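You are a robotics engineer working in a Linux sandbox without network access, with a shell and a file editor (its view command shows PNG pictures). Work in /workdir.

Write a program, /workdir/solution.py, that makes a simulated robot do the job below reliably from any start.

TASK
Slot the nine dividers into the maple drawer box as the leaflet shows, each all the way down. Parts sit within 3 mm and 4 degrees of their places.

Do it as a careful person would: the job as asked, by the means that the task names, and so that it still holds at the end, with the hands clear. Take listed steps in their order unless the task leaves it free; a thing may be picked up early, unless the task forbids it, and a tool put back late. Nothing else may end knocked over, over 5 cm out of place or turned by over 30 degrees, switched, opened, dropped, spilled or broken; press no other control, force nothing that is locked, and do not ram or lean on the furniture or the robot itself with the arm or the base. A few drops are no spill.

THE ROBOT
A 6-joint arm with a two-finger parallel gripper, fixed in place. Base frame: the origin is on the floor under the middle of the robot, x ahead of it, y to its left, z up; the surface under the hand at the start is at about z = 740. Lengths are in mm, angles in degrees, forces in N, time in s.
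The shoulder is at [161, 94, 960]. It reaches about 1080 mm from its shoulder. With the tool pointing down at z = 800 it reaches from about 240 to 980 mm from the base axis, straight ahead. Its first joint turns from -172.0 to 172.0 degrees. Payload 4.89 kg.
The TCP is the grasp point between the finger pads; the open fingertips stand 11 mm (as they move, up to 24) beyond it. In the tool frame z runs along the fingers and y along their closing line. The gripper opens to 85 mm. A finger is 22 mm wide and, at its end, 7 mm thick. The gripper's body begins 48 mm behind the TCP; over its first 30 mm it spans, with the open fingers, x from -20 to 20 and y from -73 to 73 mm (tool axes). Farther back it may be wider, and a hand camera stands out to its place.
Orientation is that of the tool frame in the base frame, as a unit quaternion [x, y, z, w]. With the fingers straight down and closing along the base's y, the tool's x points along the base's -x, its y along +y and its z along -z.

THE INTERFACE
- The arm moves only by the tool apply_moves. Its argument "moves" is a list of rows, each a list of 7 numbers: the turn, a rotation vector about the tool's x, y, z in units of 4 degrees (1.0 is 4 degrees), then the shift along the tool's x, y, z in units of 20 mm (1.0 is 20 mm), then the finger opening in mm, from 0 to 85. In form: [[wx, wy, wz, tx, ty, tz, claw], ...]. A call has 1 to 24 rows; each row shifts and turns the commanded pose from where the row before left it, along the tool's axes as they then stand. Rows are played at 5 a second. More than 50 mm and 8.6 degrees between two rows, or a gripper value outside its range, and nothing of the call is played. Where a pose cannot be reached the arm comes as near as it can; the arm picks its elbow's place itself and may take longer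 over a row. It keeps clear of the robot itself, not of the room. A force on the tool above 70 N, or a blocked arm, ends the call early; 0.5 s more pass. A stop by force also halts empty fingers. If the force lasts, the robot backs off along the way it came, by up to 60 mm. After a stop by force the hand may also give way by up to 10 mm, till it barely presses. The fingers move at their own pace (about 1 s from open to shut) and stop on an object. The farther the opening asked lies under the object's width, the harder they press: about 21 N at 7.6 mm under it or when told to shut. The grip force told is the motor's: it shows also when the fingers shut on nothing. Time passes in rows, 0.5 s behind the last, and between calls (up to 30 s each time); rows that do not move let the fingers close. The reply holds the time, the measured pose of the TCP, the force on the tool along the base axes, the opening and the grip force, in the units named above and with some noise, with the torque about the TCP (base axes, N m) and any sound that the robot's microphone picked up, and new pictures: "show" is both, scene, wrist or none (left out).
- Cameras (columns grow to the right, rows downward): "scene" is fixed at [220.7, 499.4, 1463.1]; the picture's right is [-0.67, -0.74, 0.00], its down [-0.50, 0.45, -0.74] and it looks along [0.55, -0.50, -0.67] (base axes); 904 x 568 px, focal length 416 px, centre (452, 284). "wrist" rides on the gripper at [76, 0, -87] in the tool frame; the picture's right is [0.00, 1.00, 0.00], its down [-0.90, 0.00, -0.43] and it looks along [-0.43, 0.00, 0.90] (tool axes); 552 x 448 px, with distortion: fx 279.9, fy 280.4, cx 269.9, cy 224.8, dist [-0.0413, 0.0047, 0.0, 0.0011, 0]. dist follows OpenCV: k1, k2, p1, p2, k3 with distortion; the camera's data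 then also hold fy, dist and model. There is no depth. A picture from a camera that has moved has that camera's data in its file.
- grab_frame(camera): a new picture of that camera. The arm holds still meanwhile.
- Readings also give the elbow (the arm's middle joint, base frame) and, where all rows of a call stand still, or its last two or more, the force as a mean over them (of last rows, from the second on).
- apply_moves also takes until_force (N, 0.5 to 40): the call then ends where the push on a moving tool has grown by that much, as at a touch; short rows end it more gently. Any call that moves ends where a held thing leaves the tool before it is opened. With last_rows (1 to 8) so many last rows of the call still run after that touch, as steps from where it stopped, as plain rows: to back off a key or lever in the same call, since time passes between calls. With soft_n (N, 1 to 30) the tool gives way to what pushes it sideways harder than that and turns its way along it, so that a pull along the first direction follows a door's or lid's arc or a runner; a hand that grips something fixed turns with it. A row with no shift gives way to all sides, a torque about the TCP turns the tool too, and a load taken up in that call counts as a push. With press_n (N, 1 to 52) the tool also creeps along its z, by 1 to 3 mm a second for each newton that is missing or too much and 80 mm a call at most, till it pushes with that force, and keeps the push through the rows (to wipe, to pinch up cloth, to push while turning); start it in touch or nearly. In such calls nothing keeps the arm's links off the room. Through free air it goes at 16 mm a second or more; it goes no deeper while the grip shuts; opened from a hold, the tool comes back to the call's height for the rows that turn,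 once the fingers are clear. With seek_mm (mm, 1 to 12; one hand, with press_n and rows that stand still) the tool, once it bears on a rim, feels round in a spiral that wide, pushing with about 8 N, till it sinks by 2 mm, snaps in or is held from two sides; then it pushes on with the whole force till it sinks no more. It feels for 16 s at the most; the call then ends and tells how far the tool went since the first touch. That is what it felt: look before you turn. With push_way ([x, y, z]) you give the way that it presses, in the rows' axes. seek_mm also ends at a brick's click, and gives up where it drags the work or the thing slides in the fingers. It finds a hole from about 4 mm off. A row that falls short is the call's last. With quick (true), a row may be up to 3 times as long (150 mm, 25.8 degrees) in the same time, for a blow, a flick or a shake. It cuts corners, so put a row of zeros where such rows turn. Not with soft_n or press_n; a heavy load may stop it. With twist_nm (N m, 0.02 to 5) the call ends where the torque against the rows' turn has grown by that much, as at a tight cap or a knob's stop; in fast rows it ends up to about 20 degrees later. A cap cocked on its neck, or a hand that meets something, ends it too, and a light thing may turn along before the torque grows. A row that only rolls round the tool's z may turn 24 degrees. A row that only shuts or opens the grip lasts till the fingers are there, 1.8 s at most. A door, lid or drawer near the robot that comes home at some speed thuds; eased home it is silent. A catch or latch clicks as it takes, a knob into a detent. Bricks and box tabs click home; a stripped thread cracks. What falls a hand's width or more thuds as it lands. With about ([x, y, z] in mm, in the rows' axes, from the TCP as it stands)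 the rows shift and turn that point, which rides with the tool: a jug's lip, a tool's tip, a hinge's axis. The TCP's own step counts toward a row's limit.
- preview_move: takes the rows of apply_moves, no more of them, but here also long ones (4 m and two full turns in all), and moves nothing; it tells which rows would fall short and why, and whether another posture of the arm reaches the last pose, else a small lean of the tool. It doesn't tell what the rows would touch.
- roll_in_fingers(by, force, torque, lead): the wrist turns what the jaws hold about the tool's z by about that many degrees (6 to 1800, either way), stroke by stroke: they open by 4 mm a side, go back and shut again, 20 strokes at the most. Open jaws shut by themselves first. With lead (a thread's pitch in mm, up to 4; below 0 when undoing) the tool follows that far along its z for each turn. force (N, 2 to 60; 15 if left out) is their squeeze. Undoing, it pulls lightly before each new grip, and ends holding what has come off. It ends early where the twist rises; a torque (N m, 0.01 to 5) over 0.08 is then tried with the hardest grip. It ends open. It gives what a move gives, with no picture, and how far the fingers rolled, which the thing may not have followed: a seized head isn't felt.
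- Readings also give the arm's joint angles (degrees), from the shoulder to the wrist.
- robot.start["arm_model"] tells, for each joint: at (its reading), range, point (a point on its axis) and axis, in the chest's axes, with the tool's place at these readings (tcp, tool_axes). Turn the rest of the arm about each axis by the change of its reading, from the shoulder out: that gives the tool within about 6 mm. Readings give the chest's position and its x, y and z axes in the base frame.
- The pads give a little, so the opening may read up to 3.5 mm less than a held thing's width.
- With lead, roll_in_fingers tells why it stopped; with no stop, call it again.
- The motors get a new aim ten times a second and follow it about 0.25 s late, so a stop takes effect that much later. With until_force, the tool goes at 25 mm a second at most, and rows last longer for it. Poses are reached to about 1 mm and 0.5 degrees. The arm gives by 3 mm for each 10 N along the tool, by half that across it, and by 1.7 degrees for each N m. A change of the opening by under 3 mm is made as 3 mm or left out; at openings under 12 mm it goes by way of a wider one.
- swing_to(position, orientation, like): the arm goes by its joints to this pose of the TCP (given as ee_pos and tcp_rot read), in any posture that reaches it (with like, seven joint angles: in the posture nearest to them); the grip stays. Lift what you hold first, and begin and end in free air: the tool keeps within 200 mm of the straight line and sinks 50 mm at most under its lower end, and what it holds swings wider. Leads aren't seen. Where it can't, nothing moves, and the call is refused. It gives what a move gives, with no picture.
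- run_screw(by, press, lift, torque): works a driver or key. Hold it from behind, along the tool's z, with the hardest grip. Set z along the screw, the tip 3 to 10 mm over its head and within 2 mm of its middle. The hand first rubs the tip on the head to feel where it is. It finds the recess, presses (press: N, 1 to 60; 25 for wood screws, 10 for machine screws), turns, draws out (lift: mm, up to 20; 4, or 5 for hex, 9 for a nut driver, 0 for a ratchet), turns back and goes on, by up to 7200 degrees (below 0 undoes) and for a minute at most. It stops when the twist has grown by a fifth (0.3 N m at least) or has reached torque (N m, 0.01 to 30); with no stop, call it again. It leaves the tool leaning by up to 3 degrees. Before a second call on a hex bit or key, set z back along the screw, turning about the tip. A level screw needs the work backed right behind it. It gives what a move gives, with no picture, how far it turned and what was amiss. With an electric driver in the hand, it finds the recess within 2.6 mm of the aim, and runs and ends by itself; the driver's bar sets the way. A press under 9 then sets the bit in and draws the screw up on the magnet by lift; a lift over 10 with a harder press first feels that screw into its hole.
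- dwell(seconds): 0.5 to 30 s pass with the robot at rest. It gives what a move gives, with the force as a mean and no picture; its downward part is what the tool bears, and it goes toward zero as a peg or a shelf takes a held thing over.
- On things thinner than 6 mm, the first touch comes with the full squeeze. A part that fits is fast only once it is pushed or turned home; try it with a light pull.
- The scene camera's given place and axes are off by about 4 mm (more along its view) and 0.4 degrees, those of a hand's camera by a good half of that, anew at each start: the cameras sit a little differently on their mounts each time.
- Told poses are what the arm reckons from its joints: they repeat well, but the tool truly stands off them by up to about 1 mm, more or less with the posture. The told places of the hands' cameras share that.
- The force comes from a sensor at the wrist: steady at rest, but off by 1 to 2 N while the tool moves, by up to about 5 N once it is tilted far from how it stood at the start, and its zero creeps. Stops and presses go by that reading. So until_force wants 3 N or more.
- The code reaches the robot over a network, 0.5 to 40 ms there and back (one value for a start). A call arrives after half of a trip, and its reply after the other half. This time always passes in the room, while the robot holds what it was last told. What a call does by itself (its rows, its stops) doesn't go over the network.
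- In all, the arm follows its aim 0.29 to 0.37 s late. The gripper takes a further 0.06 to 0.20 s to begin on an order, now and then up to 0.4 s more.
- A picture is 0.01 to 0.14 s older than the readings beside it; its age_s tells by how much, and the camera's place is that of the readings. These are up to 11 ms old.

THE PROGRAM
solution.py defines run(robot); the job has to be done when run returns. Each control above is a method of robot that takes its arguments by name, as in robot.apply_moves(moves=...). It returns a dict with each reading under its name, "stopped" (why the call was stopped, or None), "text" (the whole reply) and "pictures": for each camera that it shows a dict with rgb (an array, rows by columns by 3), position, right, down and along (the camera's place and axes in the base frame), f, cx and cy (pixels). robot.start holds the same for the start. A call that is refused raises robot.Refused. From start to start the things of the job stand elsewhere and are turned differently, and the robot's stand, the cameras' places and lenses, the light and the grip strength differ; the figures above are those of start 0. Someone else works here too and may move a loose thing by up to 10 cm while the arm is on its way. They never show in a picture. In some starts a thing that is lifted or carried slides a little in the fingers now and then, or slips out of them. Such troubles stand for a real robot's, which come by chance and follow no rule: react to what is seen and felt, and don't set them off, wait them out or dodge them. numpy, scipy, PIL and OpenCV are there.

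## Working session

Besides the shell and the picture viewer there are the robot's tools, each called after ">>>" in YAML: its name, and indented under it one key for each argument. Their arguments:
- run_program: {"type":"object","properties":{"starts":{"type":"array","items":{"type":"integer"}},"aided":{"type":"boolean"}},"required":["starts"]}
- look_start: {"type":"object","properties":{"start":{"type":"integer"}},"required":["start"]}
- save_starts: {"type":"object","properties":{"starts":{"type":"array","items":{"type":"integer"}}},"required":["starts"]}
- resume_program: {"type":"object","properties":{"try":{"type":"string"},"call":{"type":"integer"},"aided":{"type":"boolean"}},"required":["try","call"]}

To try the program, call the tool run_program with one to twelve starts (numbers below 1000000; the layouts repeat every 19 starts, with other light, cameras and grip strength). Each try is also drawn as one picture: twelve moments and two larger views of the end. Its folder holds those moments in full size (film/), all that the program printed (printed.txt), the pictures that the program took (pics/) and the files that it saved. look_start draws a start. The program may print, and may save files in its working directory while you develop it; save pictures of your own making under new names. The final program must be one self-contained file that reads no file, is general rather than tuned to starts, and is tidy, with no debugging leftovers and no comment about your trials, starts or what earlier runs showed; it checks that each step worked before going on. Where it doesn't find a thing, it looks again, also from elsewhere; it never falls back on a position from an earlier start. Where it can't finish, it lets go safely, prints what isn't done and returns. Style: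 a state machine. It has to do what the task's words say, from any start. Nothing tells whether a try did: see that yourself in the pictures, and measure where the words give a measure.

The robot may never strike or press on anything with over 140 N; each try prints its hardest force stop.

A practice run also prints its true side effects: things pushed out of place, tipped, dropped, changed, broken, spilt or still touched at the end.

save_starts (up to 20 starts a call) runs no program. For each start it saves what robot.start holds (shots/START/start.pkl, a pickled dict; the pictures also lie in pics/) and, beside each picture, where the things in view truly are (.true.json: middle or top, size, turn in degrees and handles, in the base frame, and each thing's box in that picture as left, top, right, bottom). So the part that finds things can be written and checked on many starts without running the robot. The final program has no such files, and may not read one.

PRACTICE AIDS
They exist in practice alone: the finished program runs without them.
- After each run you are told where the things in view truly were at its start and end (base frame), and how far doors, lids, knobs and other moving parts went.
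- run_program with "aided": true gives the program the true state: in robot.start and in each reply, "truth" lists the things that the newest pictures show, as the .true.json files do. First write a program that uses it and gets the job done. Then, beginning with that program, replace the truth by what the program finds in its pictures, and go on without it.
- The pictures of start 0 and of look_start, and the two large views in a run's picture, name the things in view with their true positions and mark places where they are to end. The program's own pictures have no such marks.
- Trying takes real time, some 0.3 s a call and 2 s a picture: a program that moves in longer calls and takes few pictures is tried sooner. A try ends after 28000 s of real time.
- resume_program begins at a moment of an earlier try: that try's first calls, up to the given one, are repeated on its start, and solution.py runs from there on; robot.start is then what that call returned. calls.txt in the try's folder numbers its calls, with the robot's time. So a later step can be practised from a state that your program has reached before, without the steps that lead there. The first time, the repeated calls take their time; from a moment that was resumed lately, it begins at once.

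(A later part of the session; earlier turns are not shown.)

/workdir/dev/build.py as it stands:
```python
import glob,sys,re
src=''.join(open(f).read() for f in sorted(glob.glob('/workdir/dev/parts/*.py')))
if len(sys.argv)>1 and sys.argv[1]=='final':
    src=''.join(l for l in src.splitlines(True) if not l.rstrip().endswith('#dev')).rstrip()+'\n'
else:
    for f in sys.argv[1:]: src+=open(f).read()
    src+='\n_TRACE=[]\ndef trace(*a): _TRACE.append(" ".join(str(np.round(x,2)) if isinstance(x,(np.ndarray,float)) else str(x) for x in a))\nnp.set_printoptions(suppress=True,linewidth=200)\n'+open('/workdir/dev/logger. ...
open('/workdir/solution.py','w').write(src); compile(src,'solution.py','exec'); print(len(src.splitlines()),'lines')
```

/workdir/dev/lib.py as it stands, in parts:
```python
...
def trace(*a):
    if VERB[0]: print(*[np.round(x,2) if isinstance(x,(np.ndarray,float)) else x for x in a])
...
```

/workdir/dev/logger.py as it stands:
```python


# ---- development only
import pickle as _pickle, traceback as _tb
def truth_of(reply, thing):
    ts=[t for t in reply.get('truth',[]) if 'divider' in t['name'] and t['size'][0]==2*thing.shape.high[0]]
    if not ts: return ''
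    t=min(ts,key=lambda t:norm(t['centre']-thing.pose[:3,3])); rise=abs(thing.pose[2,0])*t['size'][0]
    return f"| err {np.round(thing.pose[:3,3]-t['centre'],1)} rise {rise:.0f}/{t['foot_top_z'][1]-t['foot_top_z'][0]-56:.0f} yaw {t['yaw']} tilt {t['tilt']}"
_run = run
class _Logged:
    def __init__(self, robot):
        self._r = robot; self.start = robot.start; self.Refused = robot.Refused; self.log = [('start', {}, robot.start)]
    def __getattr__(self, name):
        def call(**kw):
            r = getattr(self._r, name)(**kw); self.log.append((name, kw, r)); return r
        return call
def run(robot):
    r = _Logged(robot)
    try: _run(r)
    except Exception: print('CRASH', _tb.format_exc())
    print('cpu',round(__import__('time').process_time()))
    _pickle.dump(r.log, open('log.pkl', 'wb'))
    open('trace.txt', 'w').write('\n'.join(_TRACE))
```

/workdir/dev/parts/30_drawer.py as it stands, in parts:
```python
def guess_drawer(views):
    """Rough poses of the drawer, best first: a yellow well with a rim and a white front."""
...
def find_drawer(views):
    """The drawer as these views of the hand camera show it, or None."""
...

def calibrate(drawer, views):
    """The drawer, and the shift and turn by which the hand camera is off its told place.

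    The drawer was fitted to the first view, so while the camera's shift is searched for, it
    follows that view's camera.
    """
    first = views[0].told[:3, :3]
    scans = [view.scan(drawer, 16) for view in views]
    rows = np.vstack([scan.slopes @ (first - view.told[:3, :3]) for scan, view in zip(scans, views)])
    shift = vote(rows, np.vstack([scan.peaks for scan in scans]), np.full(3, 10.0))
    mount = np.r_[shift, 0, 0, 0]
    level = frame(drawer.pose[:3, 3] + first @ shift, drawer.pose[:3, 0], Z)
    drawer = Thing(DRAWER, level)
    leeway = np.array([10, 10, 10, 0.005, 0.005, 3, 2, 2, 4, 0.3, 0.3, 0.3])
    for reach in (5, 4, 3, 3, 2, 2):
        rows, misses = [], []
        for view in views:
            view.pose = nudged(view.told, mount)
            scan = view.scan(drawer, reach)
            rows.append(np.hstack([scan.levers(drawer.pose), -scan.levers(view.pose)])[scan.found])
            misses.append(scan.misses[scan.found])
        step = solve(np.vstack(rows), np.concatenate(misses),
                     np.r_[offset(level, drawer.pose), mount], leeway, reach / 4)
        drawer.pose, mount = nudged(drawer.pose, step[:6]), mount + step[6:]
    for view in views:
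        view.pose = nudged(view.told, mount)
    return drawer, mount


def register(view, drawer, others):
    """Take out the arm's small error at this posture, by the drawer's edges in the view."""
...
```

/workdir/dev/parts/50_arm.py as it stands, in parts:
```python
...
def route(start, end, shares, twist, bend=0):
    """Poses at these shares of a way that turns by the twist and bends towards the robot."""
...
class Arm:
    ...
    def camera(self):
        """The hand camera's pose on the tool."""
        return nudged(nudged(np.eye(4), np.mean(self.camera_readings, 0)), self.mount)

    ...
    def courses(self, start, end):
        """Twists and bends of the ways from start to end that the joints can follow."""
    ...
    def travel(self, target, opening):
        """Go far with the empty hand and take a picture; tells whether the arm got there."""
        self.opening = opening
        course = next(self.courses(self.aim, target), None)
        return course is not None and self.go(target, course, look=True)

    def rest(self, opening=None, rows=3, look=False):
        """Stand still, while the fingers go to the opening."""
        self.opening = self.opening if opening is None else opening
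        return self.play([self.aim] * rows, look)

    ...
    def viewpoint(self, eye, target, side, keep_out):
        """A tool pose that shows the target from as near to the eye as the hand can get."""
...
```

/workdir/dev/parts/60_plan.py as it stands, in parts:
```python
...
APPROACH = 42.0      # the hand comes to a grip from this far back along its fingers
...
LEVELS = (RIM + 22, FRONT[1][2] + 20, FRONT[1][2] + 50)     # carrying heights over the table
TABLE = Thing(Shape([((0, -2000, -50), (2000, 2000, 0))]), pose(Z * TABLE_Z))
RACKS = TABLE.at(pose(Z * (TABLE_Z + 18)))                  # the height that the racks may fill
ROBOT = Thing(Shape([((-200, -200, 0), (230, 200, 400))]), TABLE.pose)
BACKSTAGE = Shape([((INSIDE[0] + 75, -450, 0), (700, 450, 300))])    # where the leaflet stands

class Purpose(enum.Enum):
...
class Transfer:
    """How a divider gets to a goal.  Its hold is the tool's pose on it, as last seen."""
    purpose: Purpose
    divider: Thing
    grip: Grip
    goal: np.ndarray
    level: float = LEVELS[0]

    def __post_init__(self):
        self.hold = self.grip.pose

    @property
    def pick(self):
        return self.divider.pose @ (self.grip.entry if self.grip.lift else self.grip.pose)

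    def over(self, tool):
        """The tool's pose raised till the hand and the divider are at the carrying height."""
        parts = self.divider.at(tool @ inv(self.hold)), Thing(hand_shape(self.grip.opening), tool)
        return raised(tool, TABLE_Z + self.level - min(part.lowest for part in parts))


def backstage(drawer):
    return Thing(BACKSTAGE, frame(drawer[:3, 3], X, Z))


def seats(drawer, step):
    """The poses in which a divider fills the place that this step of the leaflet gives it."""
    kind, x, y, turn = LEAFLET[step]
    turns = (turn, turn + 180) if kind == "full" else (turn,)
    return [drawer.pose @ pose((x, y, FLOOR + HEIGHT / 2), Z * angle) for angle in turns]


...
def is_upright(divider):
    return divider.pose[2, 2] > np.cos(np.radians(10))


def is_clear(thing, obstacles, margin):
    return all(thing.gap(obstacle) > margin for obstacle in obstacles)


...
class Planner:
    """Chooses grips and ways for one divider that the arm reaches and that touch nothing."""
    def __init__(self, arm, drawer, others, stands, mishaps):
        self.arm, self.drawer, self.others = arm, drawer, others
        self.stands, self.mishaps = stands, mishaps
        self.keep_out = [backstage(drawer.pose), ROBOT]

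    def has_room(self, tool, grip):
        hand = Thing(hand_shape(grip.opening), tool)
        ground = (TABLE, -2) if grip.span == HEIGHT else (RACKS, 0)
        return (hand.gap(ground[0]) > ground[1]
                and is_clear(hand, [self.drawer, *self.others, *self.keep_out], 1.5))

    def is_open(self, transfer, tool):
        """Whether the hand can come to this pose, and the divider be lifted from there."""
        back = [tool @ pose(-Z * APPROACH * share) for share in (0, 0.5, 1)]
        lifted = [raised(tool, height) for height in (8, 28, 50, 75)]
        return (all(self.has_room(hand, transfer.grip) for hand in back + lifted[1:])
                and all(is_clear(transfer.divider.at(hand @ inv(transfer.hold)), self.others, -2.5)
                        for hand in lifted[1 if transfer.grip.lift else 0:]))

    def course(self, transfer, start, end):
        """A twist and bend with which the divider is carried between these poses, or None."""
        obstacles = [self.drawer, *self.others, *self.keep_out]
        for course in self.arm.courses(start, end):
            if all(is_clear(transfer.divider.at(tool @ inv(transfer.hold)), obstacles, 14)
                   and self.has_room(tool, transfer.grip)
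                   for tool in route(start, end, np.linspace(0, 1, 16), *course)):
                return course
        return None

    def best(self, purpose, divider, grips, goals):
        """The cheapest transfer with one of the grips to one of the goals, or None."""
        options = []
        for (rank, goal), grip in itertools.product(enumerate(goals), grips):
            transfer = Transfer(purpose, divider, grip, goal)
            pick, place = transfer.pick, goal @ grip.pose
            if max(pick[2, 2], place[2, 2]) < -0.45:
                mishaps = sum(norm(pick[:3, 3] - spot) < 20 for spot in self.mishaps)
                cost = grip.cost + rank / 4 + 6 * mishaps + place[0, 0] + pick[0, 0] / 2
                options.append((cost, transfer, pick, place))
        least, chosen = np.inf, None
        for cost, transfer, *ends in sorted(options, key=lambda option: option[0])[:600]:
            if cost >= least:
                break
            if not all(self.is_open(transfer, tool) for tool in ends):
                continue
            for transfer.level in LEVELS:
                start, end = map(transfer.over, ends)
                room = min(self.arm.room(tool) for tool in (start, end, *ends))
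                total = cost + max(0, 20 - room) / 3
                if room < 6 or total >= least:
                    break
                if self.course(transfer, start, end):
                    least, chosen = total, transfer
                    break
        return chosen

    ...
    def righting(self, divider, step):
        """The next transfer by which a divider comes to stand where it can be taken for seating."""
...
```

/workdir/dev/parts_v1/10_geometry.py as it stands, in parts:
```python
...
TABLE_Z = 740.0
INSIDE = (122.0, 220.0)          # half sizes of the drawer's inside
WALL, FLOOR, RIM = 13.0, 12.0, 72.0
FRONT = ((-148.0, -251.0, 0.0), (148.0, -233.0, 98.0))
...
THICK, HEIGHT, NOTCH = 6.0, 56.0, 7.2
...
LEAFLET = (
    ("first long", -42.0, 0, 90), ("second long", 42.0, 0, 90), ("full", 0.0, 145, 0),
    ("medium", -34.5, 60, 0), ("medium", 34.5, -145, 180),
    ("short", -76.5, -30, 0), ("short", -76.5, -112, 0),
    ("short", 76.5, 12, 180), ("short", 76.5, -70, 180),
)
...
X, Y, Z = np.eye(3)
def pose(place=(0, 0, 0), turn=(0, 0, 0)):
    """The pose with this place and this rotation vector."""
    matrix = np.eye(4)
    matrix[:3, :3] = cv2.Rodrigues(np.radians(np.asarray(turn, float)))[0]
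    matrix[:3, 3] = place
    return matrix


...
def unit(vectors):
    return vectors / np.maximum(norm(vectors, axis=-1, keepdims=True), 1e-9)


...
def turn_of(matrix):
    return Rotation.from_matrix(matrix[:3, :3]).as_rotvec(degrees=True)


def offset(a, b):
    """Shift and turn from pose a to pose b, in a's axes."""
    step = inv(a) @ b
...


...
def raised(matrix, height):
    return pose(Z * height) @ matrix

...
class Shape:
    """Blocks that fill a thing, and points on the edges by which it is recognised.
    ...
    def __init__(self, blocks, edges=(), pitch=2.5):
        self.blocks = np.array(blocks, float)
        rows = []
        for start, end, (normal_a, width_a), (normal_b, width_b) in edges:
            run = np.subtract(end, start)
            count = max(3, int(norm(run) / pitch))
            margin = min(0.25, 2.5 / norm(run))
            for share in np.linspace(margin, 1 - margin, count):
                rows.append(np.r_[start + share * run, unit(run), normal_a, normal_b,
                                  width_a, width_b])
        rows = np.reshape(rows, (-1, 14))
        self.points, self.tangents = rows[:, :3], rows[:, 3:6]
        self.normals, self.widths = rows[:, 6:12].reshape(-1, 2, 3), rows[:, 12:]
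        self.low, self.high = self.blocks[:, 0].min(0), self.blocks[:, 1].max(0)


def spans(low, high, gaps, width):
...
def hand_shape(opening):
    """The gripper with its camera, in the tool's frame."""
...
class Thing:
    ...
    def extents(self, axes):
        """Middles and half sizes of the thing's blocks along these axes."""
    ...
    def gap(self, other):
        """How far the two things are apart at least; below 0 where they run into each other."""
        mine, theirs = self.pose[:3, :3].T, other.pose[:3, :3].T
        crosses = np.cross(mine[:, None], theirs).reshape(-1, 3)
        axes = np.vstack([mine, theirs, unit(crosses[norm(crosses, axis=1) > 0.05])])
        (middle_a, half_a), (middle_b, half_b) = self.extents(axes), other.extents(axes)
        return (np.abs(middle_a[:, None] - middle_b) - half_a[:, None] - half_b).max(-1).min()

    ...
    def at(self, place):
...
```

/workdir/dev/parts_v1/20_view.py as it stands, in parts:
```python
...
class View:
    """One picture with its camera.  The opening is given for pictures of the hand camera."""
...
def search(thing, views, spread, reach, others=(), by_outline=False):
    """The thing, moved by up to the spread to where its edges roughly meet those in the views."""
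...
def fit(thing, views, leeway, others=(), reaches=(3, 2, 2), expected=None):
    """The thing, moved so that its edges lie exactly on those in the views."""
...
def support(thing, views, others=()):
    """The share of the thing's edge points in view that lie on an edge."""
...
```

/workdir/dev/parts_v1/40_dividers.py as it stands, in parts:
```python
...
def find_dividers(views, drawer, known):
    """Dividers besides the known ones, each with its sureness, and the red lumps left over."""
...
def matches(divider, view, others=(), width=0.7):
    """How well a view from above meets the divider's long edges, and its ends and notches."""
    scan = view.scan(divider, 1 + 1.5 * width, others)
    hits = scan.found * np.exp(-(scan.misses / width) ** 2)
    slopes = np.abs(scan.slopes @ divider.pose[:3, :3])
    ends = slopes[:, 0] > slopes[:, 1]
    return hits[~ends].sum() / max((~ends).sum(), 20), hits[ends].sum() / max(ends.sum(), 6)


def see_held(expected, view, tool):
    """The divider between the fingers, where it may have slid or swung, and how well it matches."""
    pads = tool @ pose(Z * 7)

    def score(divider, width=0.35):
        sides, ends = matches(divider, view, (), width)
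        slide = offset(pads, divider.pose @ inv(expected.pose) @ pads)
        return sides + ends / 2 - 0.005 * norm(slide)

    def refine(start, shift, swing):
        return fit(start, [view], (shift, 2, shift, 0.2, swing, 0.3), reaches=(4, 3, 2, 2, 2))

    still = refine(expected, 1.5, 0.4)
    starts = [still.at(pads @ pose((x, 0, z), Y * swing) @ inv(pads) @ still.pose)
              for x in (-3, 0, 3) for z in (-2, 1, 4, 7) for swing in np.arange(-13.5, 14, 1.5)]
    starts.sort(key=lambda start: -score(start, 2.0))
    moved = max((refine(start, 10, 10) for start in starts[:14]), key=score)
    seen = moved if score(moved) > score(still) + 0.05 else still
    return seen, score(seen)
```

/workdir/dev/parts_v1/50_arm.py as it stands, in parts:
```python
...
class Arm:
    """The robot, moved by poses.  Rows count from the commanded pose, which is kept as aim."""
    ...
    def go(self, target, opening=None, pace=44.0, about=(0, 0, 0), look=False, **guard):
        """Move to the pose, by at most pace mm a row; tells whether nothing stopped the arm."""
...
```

```bash
cd /workdir && python3 - <<'EOF'
import re
def sub(p,old,new,cnt=1):
    s=open(p).read(); assert old in s,(p,old); open(p,'w').write(s.replace(old,new,cnt))
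G='dev/parts/10_geometry.py'
sub(G,'''        self.low, self.high = self.blocks[:, 0].min(0), self.blocks[:, 1].max(0)
''','''        self.low, self.high = self.blocks[:, 0].min(0), self.blocks[:, 1].max(0)
        self.radius = norm(np.maximum(-self.low, self.high))
''')
sub(G,'''        mine, theirs = self.pose[:3, :3].T, other.pose[:3, :3].T
''','''        middle = carry(inv(other.pose), self.pose[:3, 3])
        rough = norm(middle - np.clip(middle, other.shape.low, other.shape.high)) - self.shape.radius
        if rough > 30:
            return rough
        mine, theirs = self.pose[:3, :3].T, other.pose[:3, :3].T
''')
sub(G,'''    @property
    def lowest(self):
        middles, halves = self.extents(Z[None])
        return (middles - halves).min()
''','''    @property
    def lowest(self):
        middles, halves = self.extents(Z[None])
        return (middles - halves).min()

    @property
    def highest(self):
        middles, halves = self.extents(Z[None])
        return (middles + halves).max()
''')
D='dev/parts/30_drawer.py'
sub(D,'def calibrate(drawer, views):','def calibrate(drawer, views, mount):')
sub(D,'''    mount = np.r_[shift, 0, 0, 0]
''','''    mount = mount + np.r_[shift, 0, 0, 0]
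''')
V='dev/parts/40_dividers.py'
sub(V,'''    ends = slopes[:, 0] > slopes[:, 1]
''','''    ends = slopes[:, 0] > slopes[:, 1] + 0.05
''')
sub(V,'''def see_held(''','''def relocate(divider, view, others):
    """The divider where this close view shows it, a few mm off at most, or None."""
    steep = divider.pose[2, :3] ** 2
    seen = search(divider, [view], np.r_[4 * (1 - steep), 0.8 * steep], 12, others)
    seen = fit(seen, [view], np.r_[3 - 2.6 * steep, 0.25 + 0.75 * steep], others, expected=divider.pose)
    sides, ends = matches(seen, view, others)
    trace("locate", offset(divider.pose, seen.pose), sides, ends) #dev
    return seen if sides > 0.45 and ends > 0.2 else None


def corner_misses(divider, goal):
    """How far the divider's two lower corners are from their places, in the goal's axes."""
    corners = divider.shape.high * np.array([(-1, 0, -1), (1, 0, -1)])
    return np.abs(carry(inv(goal) @ divider.pose, corners) - corners)


def see_seated(divider, views, others):
    """The divider as the views show it in its seat, or None if it is not there."""
    seen = fit(divider, views, (2, 2, 3, 1, 1, 1), others)
    trace("seated", divider.kind, corner_misses(seen, divider.pose).ravel(), support(seen, views, others)) #dev
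    near = corner_misses(seen, divider.pose).max() < 4
    return seen if near and support(seen, views, others) > 0.5 else None


def see_held(''')
P='dev/parts/60_plan.py'
s=open(P).read()
s=s.replace('''TABLE = Thing(''','''HAND_LEVEL = FRONT[1][2] + 18                               # the hand travels no lower
TABLE = Thing(''',1)
old=s[s.index('''        """The tool's pose raised till the hand'''):s.index("def backstage")]
s=s.replace(old,'''        """The tool's pose raised till the divider and the hand are at their carrying heights."""
        held, hand = self.divider.at(tool @ inv(self.hold)), Thing(hand_shape(self.grip.opening), tool)
        return raised(tool, TABLE_Z + max(self.level - held.lowest, HAND_LEVEL - hand.lowest))


''')
old=s[s.index("    def has_room("):s.index("    def is_open(")]
s=s.replace(old,'''    def has_room(self, tool, grip, margin=1.5):
        hand = Thing(hand_shape(grip.opening), tool)
        return (hand.lowest > TABLE_Z + (-2 if grip.span == HEIGHT else RACK_HEIGHT)
                and is_clear(hand, self.obstacles, margin))

''')
s=s.replace('''        self.keep_out = [backstage(drawer.pose), ROBOT]
''','''        self.obstacles = [drawer, *others, backstage(drawer.pose), ROBOT]
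''')
s=s.replace('''TABLE = Thing(Shape([((0, -2000, -50), (2000, 2000, 0))]), pose(Z * TABLE_Z))
RACKS = TABLE.at(pose(Z * (TABLE_Z + 18)))                  # the height that the racks may fill
ROBOT = Thing(Shape([((-200, -200, 0), (230, 200, 400))]), TABLE.pose)
''','''RACK_HEIGHT = 18.0   # only a finger that feels its way goes lower
ROBOT = Thing(Shape([((-200, -200, 0), (230, 200, 400))]), pose(Z * TABLE_Z))
''')
old=s[s.index("    def course("):s.index("    def best(")]
s=s.replace(old,'''    def course(self, transfer, start, end, margin=14):
        """A twist and bend with which the divider is carried between these poses, or None."""
        for course in self.arm.courses(start, end):
            if all(is_clear(transfer.divider.at(tool @ inv(transfer.hold)), self.obstacles, margin)
                   and self.has_room(tool, transfer.grip, margin - 8)
                   for tool in route(start, end, np.linspace(0, 1, 16), *course)):
                return course
        return None

''')
old=s[s.index("            if not all(self.is_open(transfer, tool) for tool in ends):"):s.index("        return chosen")]
s=s.replace(old,'''            if not (all(self.arm.room(tool) > LEAST_ROOM for tool in ends)
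                    and all(self.is_open(transfer, tool) for tool in ends)):
                continue
            for level in LEVELS:
                transfer.level = level
                start, end = map(transfer.over, ends)
                room = min(self.arm.room(tool) for tool in (start, end, *ends))
                total = cost + max(0, 20 - room) / 3
                if room < LEAST_ROOM or total >= least:
                    break
                if self.course(transfer, start, end):
                    least, chosen = total, transfer
                    break
''')
s=s.replace('''RACK_HEIGHT = 18.0''','''LEAST_ROOM = 9.0     # what a plan has to leave to the joints
RACK_HEIGHT = 18.0''')
open(P,'w').write(s)
EOF
cat > dev/parts/70_job.py <<'EOF'
# ---------------------------------------------------------------------------------- the job

# places of the hand camera round a point: the eye, the point looked at, and the camera's side
OVERHEAD = (((-80, 0, 370), (-30, 0), -X),)
ROUND = (
    ((-60, -230, 370), (-30, -300), -X), ((-40, -400, 370), (20, -400), -X),
    ((-90, -560, 330), (-40, -330), -X), ((-230, -380, 370), (-150, -350), -X),
    ((-220, -130, 370), (-190, -100), -X), ((-350, 0, 330), (-130, 0), -X),
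    ((-220, 130, 370), (-190, 100), -X), ((-230, 380, 370), (-150, 350), -X),
    ((-90, 560, 330), (-40, 330), -X), ((-40, 370, 370), (20, 370), -X),
    ((-60, 200, 370), (-30, 280), -X), ((-20, 150, 330), (-20, 60), Y),
    ((-20, -150, 330), (-20, -60), -Y),
)
CLOSE = (
    ((-10, -150, 260), (0, 0), -Y), ((-170, -30, 250), (0, 0), -X),
    ((-20, 0, 280), (10, 0), -X), ((-10, 150, 260), (0, 0), Y),
)
INSPECTION = (
    ((-20, -230, 280), (-20, -60), -Y), ((-200, -100, 270), (-20, -80), -X),
    ((-200, 100, 270), (-20, 80), -X), ((-20, 230, 280), (-20, 60), Y),
)
OUTSKIRTS = ((150, -400), (-150, -600), (-280, 0), (0, 0), (-150, 600), (150, 400))

HOVER = RIM - FLOOR + 4          # height over its seat at which a divider is lined up
ENTERED = RIM - FLOOR - 10       # height at which its ends are in their grooves
NUDGES = ((1, 0), (-1, 0), (0.5, 1), (0.5, -1), (2, 0), (-2, 0))     # along and across, after a snag
PATIENCE = 16                    # visits to one state before another divider has to be seated


class State(enum.Enum):
    LOOK_ROUND = enum.auto()
    SURVEY = enum.auto()
    LOOK_CLOSER = enum.auto()
    PLAN = enum.auto()
    LOCATE = enum.auto()
    GRASP = enum.auto()
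    CARRY = enum.auto()
    ALIGN = enum.auto()
    INSERT = enum.auto()
    TAKE_BACK = enum.auto()
    SET_DOWN = enum.auto()
    RELEASE = enum.auto()
    INSPECT = enum.auto()
    GIVE_UP = enum.auto()
    DONE = enum.auto()


class Job:
    """The state machine: each state is a method that acts, checks, and names the next state."""

    def __init__(self, robot):
        self.robot = robot
        self.arm = Arm(robot)
        self.drawer = None
        self.views = []              # of the latest look round
        self.doubts = None           # places that need a closer look
        self.loose = []
        self.seated = {}             # by the leaflet's steps
        self.stands = []             # the dividers as they first stood in their racks
        self.mishaps = []            # places at which a grasp failed
        self.dead_ends = 0
        self.planner = self.transfer = self.taken = None
        self.slack = np.eye(4)
        self.snags = []
        self.visits = collections.Counter()

    def advance(self, state):
        self.visits[state, len(self.seated)] += 1
        trace("==", state.name, len(self.seated), self.arm.reply["time_s"]) #dev
        if self.visits[state, len(self.seated)] > PATIENCE:
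            state = State.GIVE_UP
        try:
            return getattr(self, state.name.lower())()
        except self.robot.Refused as refusal:
            print("The robot refused a move:", refusal)
            self.arm.aim = self.arm.pose
            return State.DONE if state is State.GIVE_UP else State.TAKE_BACK

    # -- helpers

    @property
    def holding(self):
        return (self.taken is not None and self.arm.opening == 0
                and self.transfer.grip.span / 2 < self.arm.width < self.transfer.grip.span + 4)

    def besides(self, divider):
        """All known dividers but this one."""
        return [other for other in (*self.seated.values(), *self.loose) if other is not divider]

    def open_steps(self, kind=None):
        return [step for step, (name, *_) in enumerate(LEAFLET)
                if step not in self.seated and kind in (None, name)]

    def aloft(self, tool):
        """The tool's pose, raised if need be till the hand is above the things on the table."""
        ceiling = max([TABLE_Z + HAND_LEVEL, *(divider.highest + 12 for divider in self.loose)])
        return raised(tool, max(0, ceiling - Thing(hand_shape(self.arm.opening), tool).lowest))

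    def rise(self):
        if norm(self.aloft(self.arm.aim) - self.arm.aim) > 4:
            self.arm.go(self.aloft(self.arm.aim))

    def let_go(self, look=False):
        """Open the fingers, draw them off the divider and rise."""
        self.arm.rest(self.transfer.grip.opening)
        self.taken = None
        self.arm.go(self.arm.aim @ pose(-Z * APPROACH), pace=20)
        self.arm.go(self.aloft(self.arm.aim), look=look)

    def look(self, middle, stations, drawer):
        """Views of the hand camera from these places round a point on the table."""
        self.rise()
        views = []
        for eye, target, side in stations:
            tool = self.arm.viewpoint(middle + eye, middle + (*target, 0), side, backstage(drawer))
            if tool is not None and self.arm.travel(tool, 0):
                views.append(self.arm.view())
        return views

    def drawer_guesses(self):
        if self.drawer:
            yield self.drawer.pose
        scene = View(self.robot.grab_frame(camera="scene")["pictures"]["scene"])
        yield from guess_drawer([scene, self.arm.view()])

    def see_hold(self, view):
        """Note how the divider sits in the fingers now; gives it, or None if it is not seen there."""
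        transfer = self.transfer
        tool = view.pose @ inv(self.arm.camera)
        held, score = see_held(transfer.divider.at(tool @ inv(transfer.hold)), view, tool)
        trace("held", offset(tool @ inv(transfer.hold), held.pose), score, self.arm.width, truth_of(self.arm.reply, held)) #dev
        if not self.holding or score < 0.7:
            return None
        transfer.hold = inv(held.pose) @ tool
        return held

    def bear(self, tool, course=None):
        """Carry the divider to this pose of the tool; tells whether it got there, well held."""
        seating = self.transfer.purpose is Purpose.SEAT
        arrived = self.arm.go(tool, course, look=seating)
        trace("borne", arrived, self.arm.pose[:3, 3], self.arm.width, str(self.arm.reply["stopped"])[:60], [l for l in self.arm.reply["text"].split("\n") if "heard" in l or "out of reach" in l]) #dev
        if not self.holding: print("LOST", len(self.seated), self.transfer.purpose.name, self.arm.reply["time_s"], (self.arm.pose[:3, 3] - self.drawer.pose[:3, 3]).round(), str(self.arm.reply["stopped"])[:20], self.arm.width) #dev
        return arrived and self.holding and (not seating or self.see_hold(self.arm.view()))

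    def see_drawer(self, view, held):
        """Note by how much the arm's reckoning is off the drawer here; tells whether it is seen."""
        first, others = view.pose, [*self.besides(held), held]
        register(view, self.drawer, others)
        self.slack = first @ inv(view.pose)
        trace("drawer", offset(first, view.pose), support(self.drawer, [view], others)) #dev
        return support(self.drawer, [view], others) > 0.6

    def tool_for(self, height):
        """The tool's pose that holds the divider this high over its seat, shifted after a snag."""
        along, across = 0, 0
        if self.snags:
            along, across = NUDGES[(len(self.snags) - 1) % len(NUDGES)]
            along *= -self.snags[0]
        return self.slack @ self.transfer.goal @ pose((along, across, height)) @ self.transfer.hold

    # -- states

    def look_round(self):
        """Find the drawer, look at the table from all round it, and calibrate the hand camera."""
        for guess in self.drawer_guesses():
            views = self.look(guess[:3, 3], OVERHEAD, guess)
            drawer = views and find_drawer(views)
            if drawer:
                self.views = views + self.look(drawer.pose[:3, 3], ROUND, drawer.pose)
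                self.drawer, self.arm.mount = calibrate(drawer, self.views, self.arm.mount)
                trace("drawer", offset(np.eye(4), self.drawer.pose), self.arm.mount, len(self.views)) #dev
                self.doubts = None
                return State.SURVEY
        return State.LOOK_ROUND

    def survey(self):
        """Tell from the views which dividers are seated, and where the others are."""
        self.loose = []
        self.seated = {step: divider.at(seats(self.drawer, step)[0])
                       for step, divider in self.seated.items()}
        self.seated = {step: divider for step, divider in self.seated.items()
                       if see_seated(divider, self.views, [self.drawer, *self.besides(divider)])}
        found, lumps = find_dividers(self.views, self.drawer, list(self.seated.values()))
        for d in found: trace("  ", d.kind, offset(self.drawer.pose, d.pose), found[d], truth_of(self.arm.reply, d)) #dev
        trace("lumps", [(len(l), (l.mean(0) - self.drawer.pose[:3, 3]).round()) for l in lumps]) #dev
        for divider in found:
            for step in self.open_steps(divider.kind):
                if any(corner_misses(divider, seat).max() < 3 for seat in seats(self.drawer, step)):
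                    self.seated[step] = divider.at(seats(self.drawer, step)[0])
                    break
            else:
                self.loose.append(divider)
        self.stands = self.stands or [divider.at(divider.pose) for divider in self.loose
                                      if is_upright(divider) and divider.gap(self.drawer) > 10]
        if self.doubts is not None:
            return State.PLAN
        self.doubts = [divider.pose[:3, 3] for divider in self.loose
                       if found[divider] < 0.8 or not is_upright(divider)]
        if len(self.seated) + len(self.loose) < len(LEAFLET):
            self.doubts += [lump.mean(0) for lump in lumps[:3]]
            if self.dead_ends or not lumps:
                self.doubts += [self.drawer.pose[:3, 3] + (x, y, 0) for x, y in OUTSKIRTS]
        return State.LOOK_CLOSER if self.doubts else State.PLAN

    def look_closer(self):
        """Add close views of what has fallen, is not clear, or may hide a missing divider."""
        for x, y, _ in self.doubts:
            self.views += self.look(np.array([x, y, TABLE_Z]), CLOSE, self.drawer.pose)
        return State.SURVEY

    def plan(self):
        """Choose a transfer: out of the drawer with what fell in, else on with the next step."""
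        steps = self.open_steps()
        if not steps:
            return State.INSPECT
        kind = LEAFLET[steps[0]][0]

        def urgency(divider):
            inside = (np.abs(offset(self.drawer.pose, divider.pose)[:2]) < INSIDE).all()
            return inside, divider.kind == kind, is_upright(divider), norm(divider.pose[:2, 3])

        for divider in sorted(self.loose, key=urgency, reverse=True):
            inside, wanted, upright, _ = urgency(divider)
            self.planner = Planner(self.arm, self.drawer, self.besides(divider), self.stands, self.mishaps)
            self.transfer = wanted and upright and self.planner.seating(divider, steps[0])
            if not self.transfer and (inside or wanted or not upright):
                self.transfer = self.planner.righting(divider, (self.open_steps(divider.kind) or steps)[0])
            if self.transfer:
                trace("plan", self.transfer.purpose.name, divider.kind, "from", offset(self.drawer.pose, divider.pose), "hold", offset(np.eye(4), self.transfer.hold), "to", offset(self.drawer.pose, self.transfer.goal), self.transfer.level, self.transfer.grip.lift) #dev
                if self.transfer.purpose is not Purpose.SEAT: print(self.transfer.purpose.name, len(self.seated), divider.kind, offset(self.drawer.pose, divider.pose).round(), "scoop" * bool(self.transfer.grip.lift)) #dev
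                return State.LOCATE
        self.dead_ends += 1
        return State.LOOK_ROUND if self.dead_ends < 3 else State.GIVE_UP

    def locate(self):
        """Look at the divider from over its grip, to see that it is still there."""
        transfer = self.transfer
        self.rise()
        tool = self.aloft(transfer.over(transfer.pick @ pose(-Z * APPROACH)))
        others = [self.drawer, *self.besides(transfer.divider)]
        seen = (self.arm.travel(tool, transfer.grip.opening)
                and relocate(transfer.divider, self.arm.view(), others))
        if not seen:
            print("NOT THERE", len(self.seated)) #dev
            self.mishaps.append(transfer.pick[:3, 3])
            return State.LOOK_ROUND
        transfer.divider.pose = seen.pose
        return State.GRASP

    def grasp(self):
        """Feel the way to the grip and shut the fingers."""
        arm, transfer = self.arm, self.transfer
        if arm.go(transfer.pick @ pose(-Z * APPROACH)):
            arm.go(transfer.pick, until_force=6)
        trace("at pick", offset(transfer.pick, arm.pose), arm.force, str(arm.reply["stopped"])[:40]) #dev
        if norm(offset(transfer.pick, arm.pose)) < 3:
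            if transfer.grip.lift:
                arm.go(raised(transfer.pick, transfer.grip.lift), pace=5)
            else:
                transfer.hold = inv(transfer.divider.pose) @ arm.pose
            arm.rest(0, rows=4)
            self.taken = arm.pose, transfer.hold
            trace("grasp", arm.width, arm.force) #dev
            if self.holding:
                self.loose.remove(transfer.divider)
                self.dead_ends = 0
                return State.CARRY
        print("NO GRASP", len(self.seated), arm.width, offset(transfer.pick, arm.pose).round(1)) #dev
        self.mishaps.append(transfer.pick[:3, 3])
        self.let_go()
        return State.LOOK_ROUND

    def carry(self):
        """Lift the divider, higher if it slid, and take it over its goal."""
        arm, transfer = self.arm, self.transfer
        for _ in range(3):
            if (transfer.over(arm.aim) - arm.aim)[2, 3] > 3 and not self.bear(transfer.over(arm.aim)):
                return State.TAKE_BACK
        end = transfer.over(transfer.goal @ transfer.hold)
        course = self.planner.course(transfer, arm.aim, end, margin=6)
        if not (course and self.bear(end, course)):
            return State.TAKE_BACK
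        return State.ALIGN if transfer.purpose is Purpose.SEAT else State.SET_DOWN

    def align(self):
        """Line the divider up just over its grooves."""
        arm = self.arm
        for _ in range(5):
            view = arm.view()
            held = self.see_hold(view)
            if not (held and self.see_drawer(view, held) and arm.room(self.tool_for(HOVER)) > 1
                    and self.planner.has_room(self.tool_for(0), self.transfer.grip, -2)):
                return State.TAKE_BACK
            misses = corner_misses(held, self.tool_for(HOVER) @ inv(self.transfer.hold))
            trace("misses", misses.ravel()) #dev
            lined_up = misses[:, :2].max() < 1.8 and misses[:, 2].max() < 2.5
            if not arm.go(self.tool_for(HOVER), pace=15, look=not lined_up):
                return State.TAKE_BACK
            if lined_up:
                break
        return State.INSERT

    def insert(self):
        """Lower the divider into its grooves and on to the floor; a snag stops the tool early."""
        arm, transfer = self.arm, self.transfer
        if arm.go(self.tool_for(ENTERED), pace=5, until_force=4):
            arm.go(self.tool_for(-3), pace=5, until_force=8)
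        height = (arm.pose - self.tool_for(0))[2, 3]
        trace("in", height, arm.force, str(arm.reply["stopped"])[:40]) #dev
        if not self.holding:
            return State.TAKE_BACK
        if height < 2:
            return State.RELEASE
        print("SNAG", len(self.seated), height.round(1)) #dev
        before, lower_end = transfer.hold, max(0, 2 * height - (RIM - FLOOR))
        held = self.bear(raised(arm.aim, HOVER + 6 - min(lower_end, height)))
        self.snags.append(1 if turn_of(before @ inv(transfer.hold))[1] < 0 else -1)
        return State.ALIGN if held and len(self.snags) % 4 else State.TAKE_BACK

    def take_back(self):
        """Bring a divider that is still held back over the place that it was taken from."""
        arm, transfer = self.arm, self.transfer
        if not self.holding:
            arm.rest(arm.width)
            self.taken = None
            return State.LOOK_ROUND
        print("TAKE BACK", len(self.seated)) #dev
        tool, hold = self.taken
        if (transfer.over(arm.aim) - arm.aim)[2, 3] > 3:
            arm.go(transfer.over(arm.aim))
        end = raised(tool, (transfer.over(tool) - tool)[2, 3] + 5)
        arm.go(end, next(arm.courses(arm.aim, end), None))
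        transfer.purpose, transfer.goal, transfer.hold = Purpose.DISCARD, tool @ inv(hold), hold
        return State.SET_DOWN

    def set_down(self):
        """Lower the divider till it bears; where that comes too soon, try a little to the side."""
        arm, transfer = self.arm, self.transfer
        middle, aside = transfer.goal, unit(np.cross(Z, transfer.goal[:3, 0]))
        for shift in (0, 1, -1, 2, -2):
            transfer.goal = pose(aside * shift) @ middle
            tool = transfer.goal @ transfer.hold
            if shift:
                arm.go(raised(arm.aim, 15), pace=10)
                arm.go(raised(tool, (arm.aim - tool)[2, 3]), pace=10)
            arm.go(raised(tool, -8), until_force=8)
            trace("down", (arm.pose - tool)[2, 3], arm.force, str(arm.reply["stopped"])[:40]) #dev
            if not self.holding or (arm.pose - tool)[2, 3] < 6:
                break
        else:
            transfer.purpose = Purpose.DISCARD
        return State.RELEASE

    def release(self):
        """Let go; of a seated divider, see from above that it stayed in its seat."""
        transfer = self.transfer
        self.let_go(look=transfer.purpose is Purpose.SEAT)
        divider = transfer.divider.at(transfer.goal)
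        if transfer.purpose is Purpose.DISCARD:
            return State.LOOK_ROUND
        if transfer.purpose is not Purpose.SEAT:
            self.loose.append(divider)
            return State.PLAN
        view, others = self.arm.view(), self.besides(divider)
        self.seated[self.open_steps()[0]] = divider
        self.snags = []
        register(view, self.drawer, [divider, *others])
        seen = fit(divider, [view], (1, 1, 1, 0.5, 0.3, 0.3), [self.drawer, *others])
        trace("released", offset(divider.pose, seen.pose), np.array(matches(seen, view, [self.drawer, *others]))) #dev
        return State.PLAN if matches(seen, view, [self.drawer, *others])[0] > 0.4 else State.LOOK_ROUND

    def inspect(self):
        """Look at the work from all sides; a divider that stands high is seated anew."""
        views = self.look(self.drawer.pose[:3, 3], INSPECTION, self.drawer.pose)
        for view in views:
            register(view, self.drawer, self.besides(None))
        for step, divider in reversed(self.seated.items()):
            seen = see_seated(divider, views, [self.drawer, *self.besides(divider)])
            if not seen:
                return State.LOOK_ROUND
            if corner_misses(seen, divider.pose)[:, 2].max() > 2.5:
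                del self.seated[step]
                self.loose.append(seen)
                return State.PLAN
        print("All nine dividers are seated.")
        return State.DONE

    def give_up(self):
        """Let go safely and tell what is left to do."""
        if self.holding:
            self.take_back()
            self.set_down()
            self.let_go()
        self.rise()
        left = [LEAFLET[step][0] for step in self.open_steps()]
        print("Not done:", f"not seated are {', '.join(left)}." if left else "the last check failed.")
        return State.DONE


def run(robot):
    job, state = Job(robot), State.LOOK_ROUND
    while state is not State.DONE:
        state = job.advance(state)
EOF
python3 dev/t11.py 0 8 17 18 && python3 dev/build.py
```

```text
0 [735. 110.] SEA-3/0/b10/0,0/118/r49 SEA-9/0/b10/180,0/118/r44 SEA-78/0/b10/0,0/94/r70 SEA-42/0/b10/0,0/94/r64 SEA42/0/b10/-180,0/94/r19 SEA0/0/b10/0,0/118/r62 SEA0/0/b10/0,0/118/r63 SEA0/0/b10/180,0/118/r35 SEA0/0/b10/180,0/118/r31 1.9
8 [885. 110.] SEA-3/0/b10/0,0/118/r59 SEA-9/0/b10/180,0/118/r30 SEA-78/0/b10/0,0/94/r53 SEA-30/7/b10/0,0/94/r27 SEA51/14/b10/-180,0/94/r11 SEA0/7/b10/0,0/118/r16 SEA12/7/b10/0,0/118/r21 SEA-9/-7/b10/180,0/118/r19 SEA-12/-7/b10/180,0/118/r23 4.7
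17 [885.  60.] SEA-3/0/b10/0,0/118/r60 SEA-6/0/b10/180,0/118/r32 SEA-78/0/b10/0,0/94/r60 SEA-42/0/b10/0,0/94/r33 SEA-33/0/b10/-180,0/94/r9 SEA12/14/b10/0,0/118/r15 SEA0/7/b10/0,0/118/r18 SEA-12/-7/b10/180,0/118/r22 SEA-12/-7/b10/180,0/118/r24 4.5
18 [885. 160.] SEA-3/0/b10/0,0/118/r57 SEA-9/0/b10/180,0/118/r26 SEA-78/0/b10/0,0/94/r45 SEA-30/14/b10/0,0/94/r23 STA-54/0/b10/-90,0/94/r22> SEA42/0/b10/-90,0/94/r53 SEA12/7/b10/0,0/118/r20 SEA-6/0/b10/0,0/118/r20 SEA0/-7/b10/180,0/118/r20 SEA-12/-7/b10/180,0/118/r20 7.5
1639 lines
```

```bash
cd /workdir && python3 - <<'EOF'
def sub(p,old,new,cnt=1):
    s=open(p).read(); assert old in s,(p,old); open(p,'w').write(s.replace(old,new,cnt))
J='dev/parts/70_job.py'
sub(J,'''        if not self.holding:
            arm.rest(arm.width)
            self.taken = None
            return State.LOOK_ROUND
''','''        if not self.taken or arm.width < THICK / 2:
            self.taken = None
            return State.LOOK_ROUND
''')
sub(J,'''            if not self.holding or (arm.pose - tool)[2, 3] < 6:''','''            if (arm.pose - tool)[2, 3] < 6:''')
sub(J,'''        else:
            transfer.purpose = Purpose.DISCARD
        return State.RELEASE''','''        if not self.holding or (arm.pose - tool)[2, 3] >= 6:
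            transfer.purpose = Purpose.DISCARD
        return State.RELEASE''')
sub(J,'''        if self.holding:
            self.take_back()
            self.set_down()''','''        if self.take_back() is State.SET_DOWN:
            self.set_down()''')
EOF
python3 dev/build.py
```

```text
1637 lines
```

>>> run_program:
  starts: [18,17,13,5]
  aided: true

```text
start 18: the program ran to its end; ended at 410 s after 154 calls; force stops 0; side effects: none; picture: runs/014_start18/film.png
truly, at the start (base frame, mm): long divider middle [712.0, 160.0, 773.0], turned -90.0 degrees; long divider middle [676.0, 160.0, 773.0], turned 90.0 degrees; full cross divider middle [850.0, 450.0, 773.0], turned 0.0 degrees; medium cross divider middle [850.0, 500.0, 773.0], turned 0.0 degrees; medium cross divider middle [850.0, 550.0, 773.0], turned 0.0 degrees; short cross divider middle [780.0, -195.0, 773.0], turned 0.0 degrees; short cross divider middle [780.0, -250.0, 773.0], turned 0.0 degrees; short cross divider middle [930.0, -195.0, 773.0], turned 0.0 degrees; short cross divider middle [930.0, -250.0, 773.0], turned 0.0 degrees; maple drawer box middle [885.0, 132.0, 789.0], turned -90.0 degrees
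truly, at the end (base frame, mm): long divider middle [844.0, 160.0, 780.0], turned -90.0 degrees; long divider middle [927.0, 160.0, 780.0], turned -90.0 degrees; full cross divider middle [885.0, 305.0, 780.0], turned 0.0 degrees; medium cross divider middle [920.0, 15.0, 780.0], turned -180.0 degrees; medium cross divider middle [851.0, 220.0, 780.0], turned 0.0 degrees; short cross divider middle [962.0, 89.0, 780.0], turned -180.0 degrees; short cross divider middle [961.0, 172.0, 780.0], turned 180.0 degrees; short cross divider middle [809.0, 48.0, 780.0], turned 0.0 degrees; short cross divider middle [809.0, 130.0, 780.0], turned 0.0 degrees; maple drawer box middle [885.0, 132.0, 789.0], turned -90.0 degrees; leaflet middle [1267.0, 205.0, 873.0], turned -86.0 degrees
STAND 4 medium [-35. 340.  33.   0.   0.  -0.] 
All nine dividers are seated.
cpu 43

start 17: the program ran to its end; ended at 462 s after 171 calls; force stops 0; side effects: none; picture: runs/014_start17/film.png
truly, at the start (base frame, mm): long divider middle [712.0, 60.0, 773.0], turned -90.0 degrees; long divider middle [676.0, 60.0, 773.0], turned 90.0 degrees; full cross divider middle [850.0, 350.0, 773.0], turned 0.0 degrees; medium cross divider middle [850.0, 400.0, 773.0], turned 0.0 degrees; medium cross divider middle [850.0, 450.0, 773.0], turned 0.0 degrees; short cross divider middle [780.0, -295.0, 773.0], turned 0.0 degrees; short cross divider middle [780.0, -350.0, 773.0], turned 0.0 degrees; short cross divider middle [930.0, -295.0, 773.0], turned 0.0 degrees; short cross divider middle [930.0, -350.0, 773.0], turned 0.0 degrees
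truly, at the end (base frame, mm): long divider middle [844.0, 60.0, 780.0], turned -90.0 degrees; long divider middle [927.0, 59.0, 780.0], turned -90.0 degrees; full cross divider middle [885.0, 205.0, 780.0], turned 0.0 degrees; medium cross divider middle [920.0, -86.0, 780.0], turned 180.0 degrees; medium cross divider middle [851.0, 120.0, 780.0], turned 0.0 degrees; short cross divider middle [961.0, -11.0, 780.0], turned -180.0 degrees; short cross divider middle [961.0, 72.0, 780.0], turned 180.0 degrees; short cross divider middle [810.0, -53.0, 780.0], turned 0.0 degrees; short cross divider middle [809.0, 30.0, 780.0], turned 0.0 degrees; maple drawer box middle [885.0, 32.0, 789.0], turned -90.0 degrees
TAKE BACK 3
All nine dividers are seated.
cpu 51

start 13: the program ran to its end; ended at 791 s after 280 calls; force stops 0; side effects: none; picture: runs/014_start13/film.png
truly, at the start (base frame, mm): long divider middle [512.0, 110.0, 773.0], turned -90.0 degrees; long divider middle [476.0, 110.0, 773.0], turned 90.0 degrees; full cross divider middle [650.0, 400.0, 773.0], turned 0.0 degrees; medium cross divider middle [650.0, 450.0, 773.0], turned 0.0 degrees; medium cross divider middle [650.0, 500.0, 773.0], turned 0.0 degrees; short cross divider middle [580.0, -245.0, 773.0], turned 0.0 degrees; short cross divider middle [580.0, -300.0, 773.0], turned 0.0 degrees; short cross divider middle [730.0, -245.0, 773.0], turned 0.0 degrees; short cross divider middle [730.0, -300.0, 773.0], turned 0.0 degrees; maple drawer box middle [685.0, 82.0, 789.0], turned -90.0 degrees
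truly, at the end (base frame, mm): long divider middle [644.0, 110.0, 780.0], turned -90.0 degrees; long divider middle [728.0, 110.0, 780.0], turned -90.0 degrees; full cross divider middle [686.0, 255.0, 780.0], turned 0.0 degrees; medium cross divider middle [720.0, -35.0, 780.0], turned 180.0 degrees; medium cross divider middle [651.0, 170.0, 780.0], turned 0.0 degrees; short cross divider middle [762.0, 40.0, 780.0], turned 180.0 degrees; short cross divider middle [762.0, 122.0, 780.0], turned -180.0 degrees; short cross divider middle [609.0, -3.0, 780.0], turned 0.0 degrees; short cross divider middle [608.0, 80.0, 780.0], turned 0.0 degrees; maple drawer box middle [685.0, 82.0, 789.0], turned -90.0 degrees; leaflet middle [1043.0, 78.0, 873.0], turned -93.0 degrees
LOST 1 SEAT 100.0 [-210.    9.  165.] stopped in row 5: th 0.0
LOST 4 SEAT 271.2 [  4. 233. 141.] stopped in row 10: t 0.0
LAY 4 medium [  1. 308.  22. -91.  17.   1.] 
LOST 4 LAY 366.4 [-24. 313. 139.] stopped in row 5: th 19.2
TAKE BACK 4
LAY 4 medium [ -2. 326.  23. -89.  19.   1.] 
STAND 4 medium [ -50. -238.  101.  -90.    0.    0.] scoop
All nine dividers are seated.
cpu 102

start 5: the program ran to its end; ended at 544 s after 193 calls; force stops 0; side effects: none; picture: runs/014_start5/film.png
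truly, at the start (base frame, mm): long divider middle [612.0, 110.0, 773.0], turned -90.0 degrees; long divider middle [576.0, 110.0, 773.0], turned 90.0 degrees; full cross divider middle [750.0, 400.0, 773.0], turned 0.0 degrees; medium cross divider middle [750.0, 450.0, 773.0], turned 0.0 degrees; medium cross divider middle [750.0, 500.0, 773.0], turned 0.0 degrees; short cross divider middle [680.0, -245.0, 773.0], turned 0.0 degrees; short cross divider middle [680.0, -300.0, 773.0], turned 0.0 degrees; short cross divider middle [830.0, -245.0, 773.0], turned 0.0 degrees; short cross divider middle [830.0, -300.0, 773.0], turned 0.0 degrees
truly, at the end (base frame, mm): long divider middle [743.0, 110.0, 780.0], turned -90.0 degrees; long divider middle [827.0, 110.0, 780.0], turned -90.0 degrees; full cross divider middle [785.0, 255.0, 780.0], turned 0.0 degrees; medium cross divider middle [820.0, -35.0, 780.0], turned 180.0 degrees; medium cross divider middle [750.0, 170.0, 780.0], turned 0.0 degrees; short cross divider middle [862.0, 39.0, 780.0], turned -180.0 degrees; short cross divider middle [861.0, 121.0, 780.0], turned 180.0 degrees; short cross divider middle [709.0, -3.0, 780.0], turned 0.0 degrees; short cross divider middle [708.0, 80.0, 780.0], turned 0.0 degrees; maple drawer box middle [785.0, 82.0, 789.0], turned -90.0 degrees; leaflet middle [1089.0, 175.0, 873.0], turned -91.0 degrees
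LOST 3 SEAT 189.3 [-80. 390. 140.] stopped in row 5: th 0.0
LOST 8 SEAT 427.3 [-102. -355.  163.] stopped in row 6: th 0.0
All nine dividers are seated.
cpu 60
```

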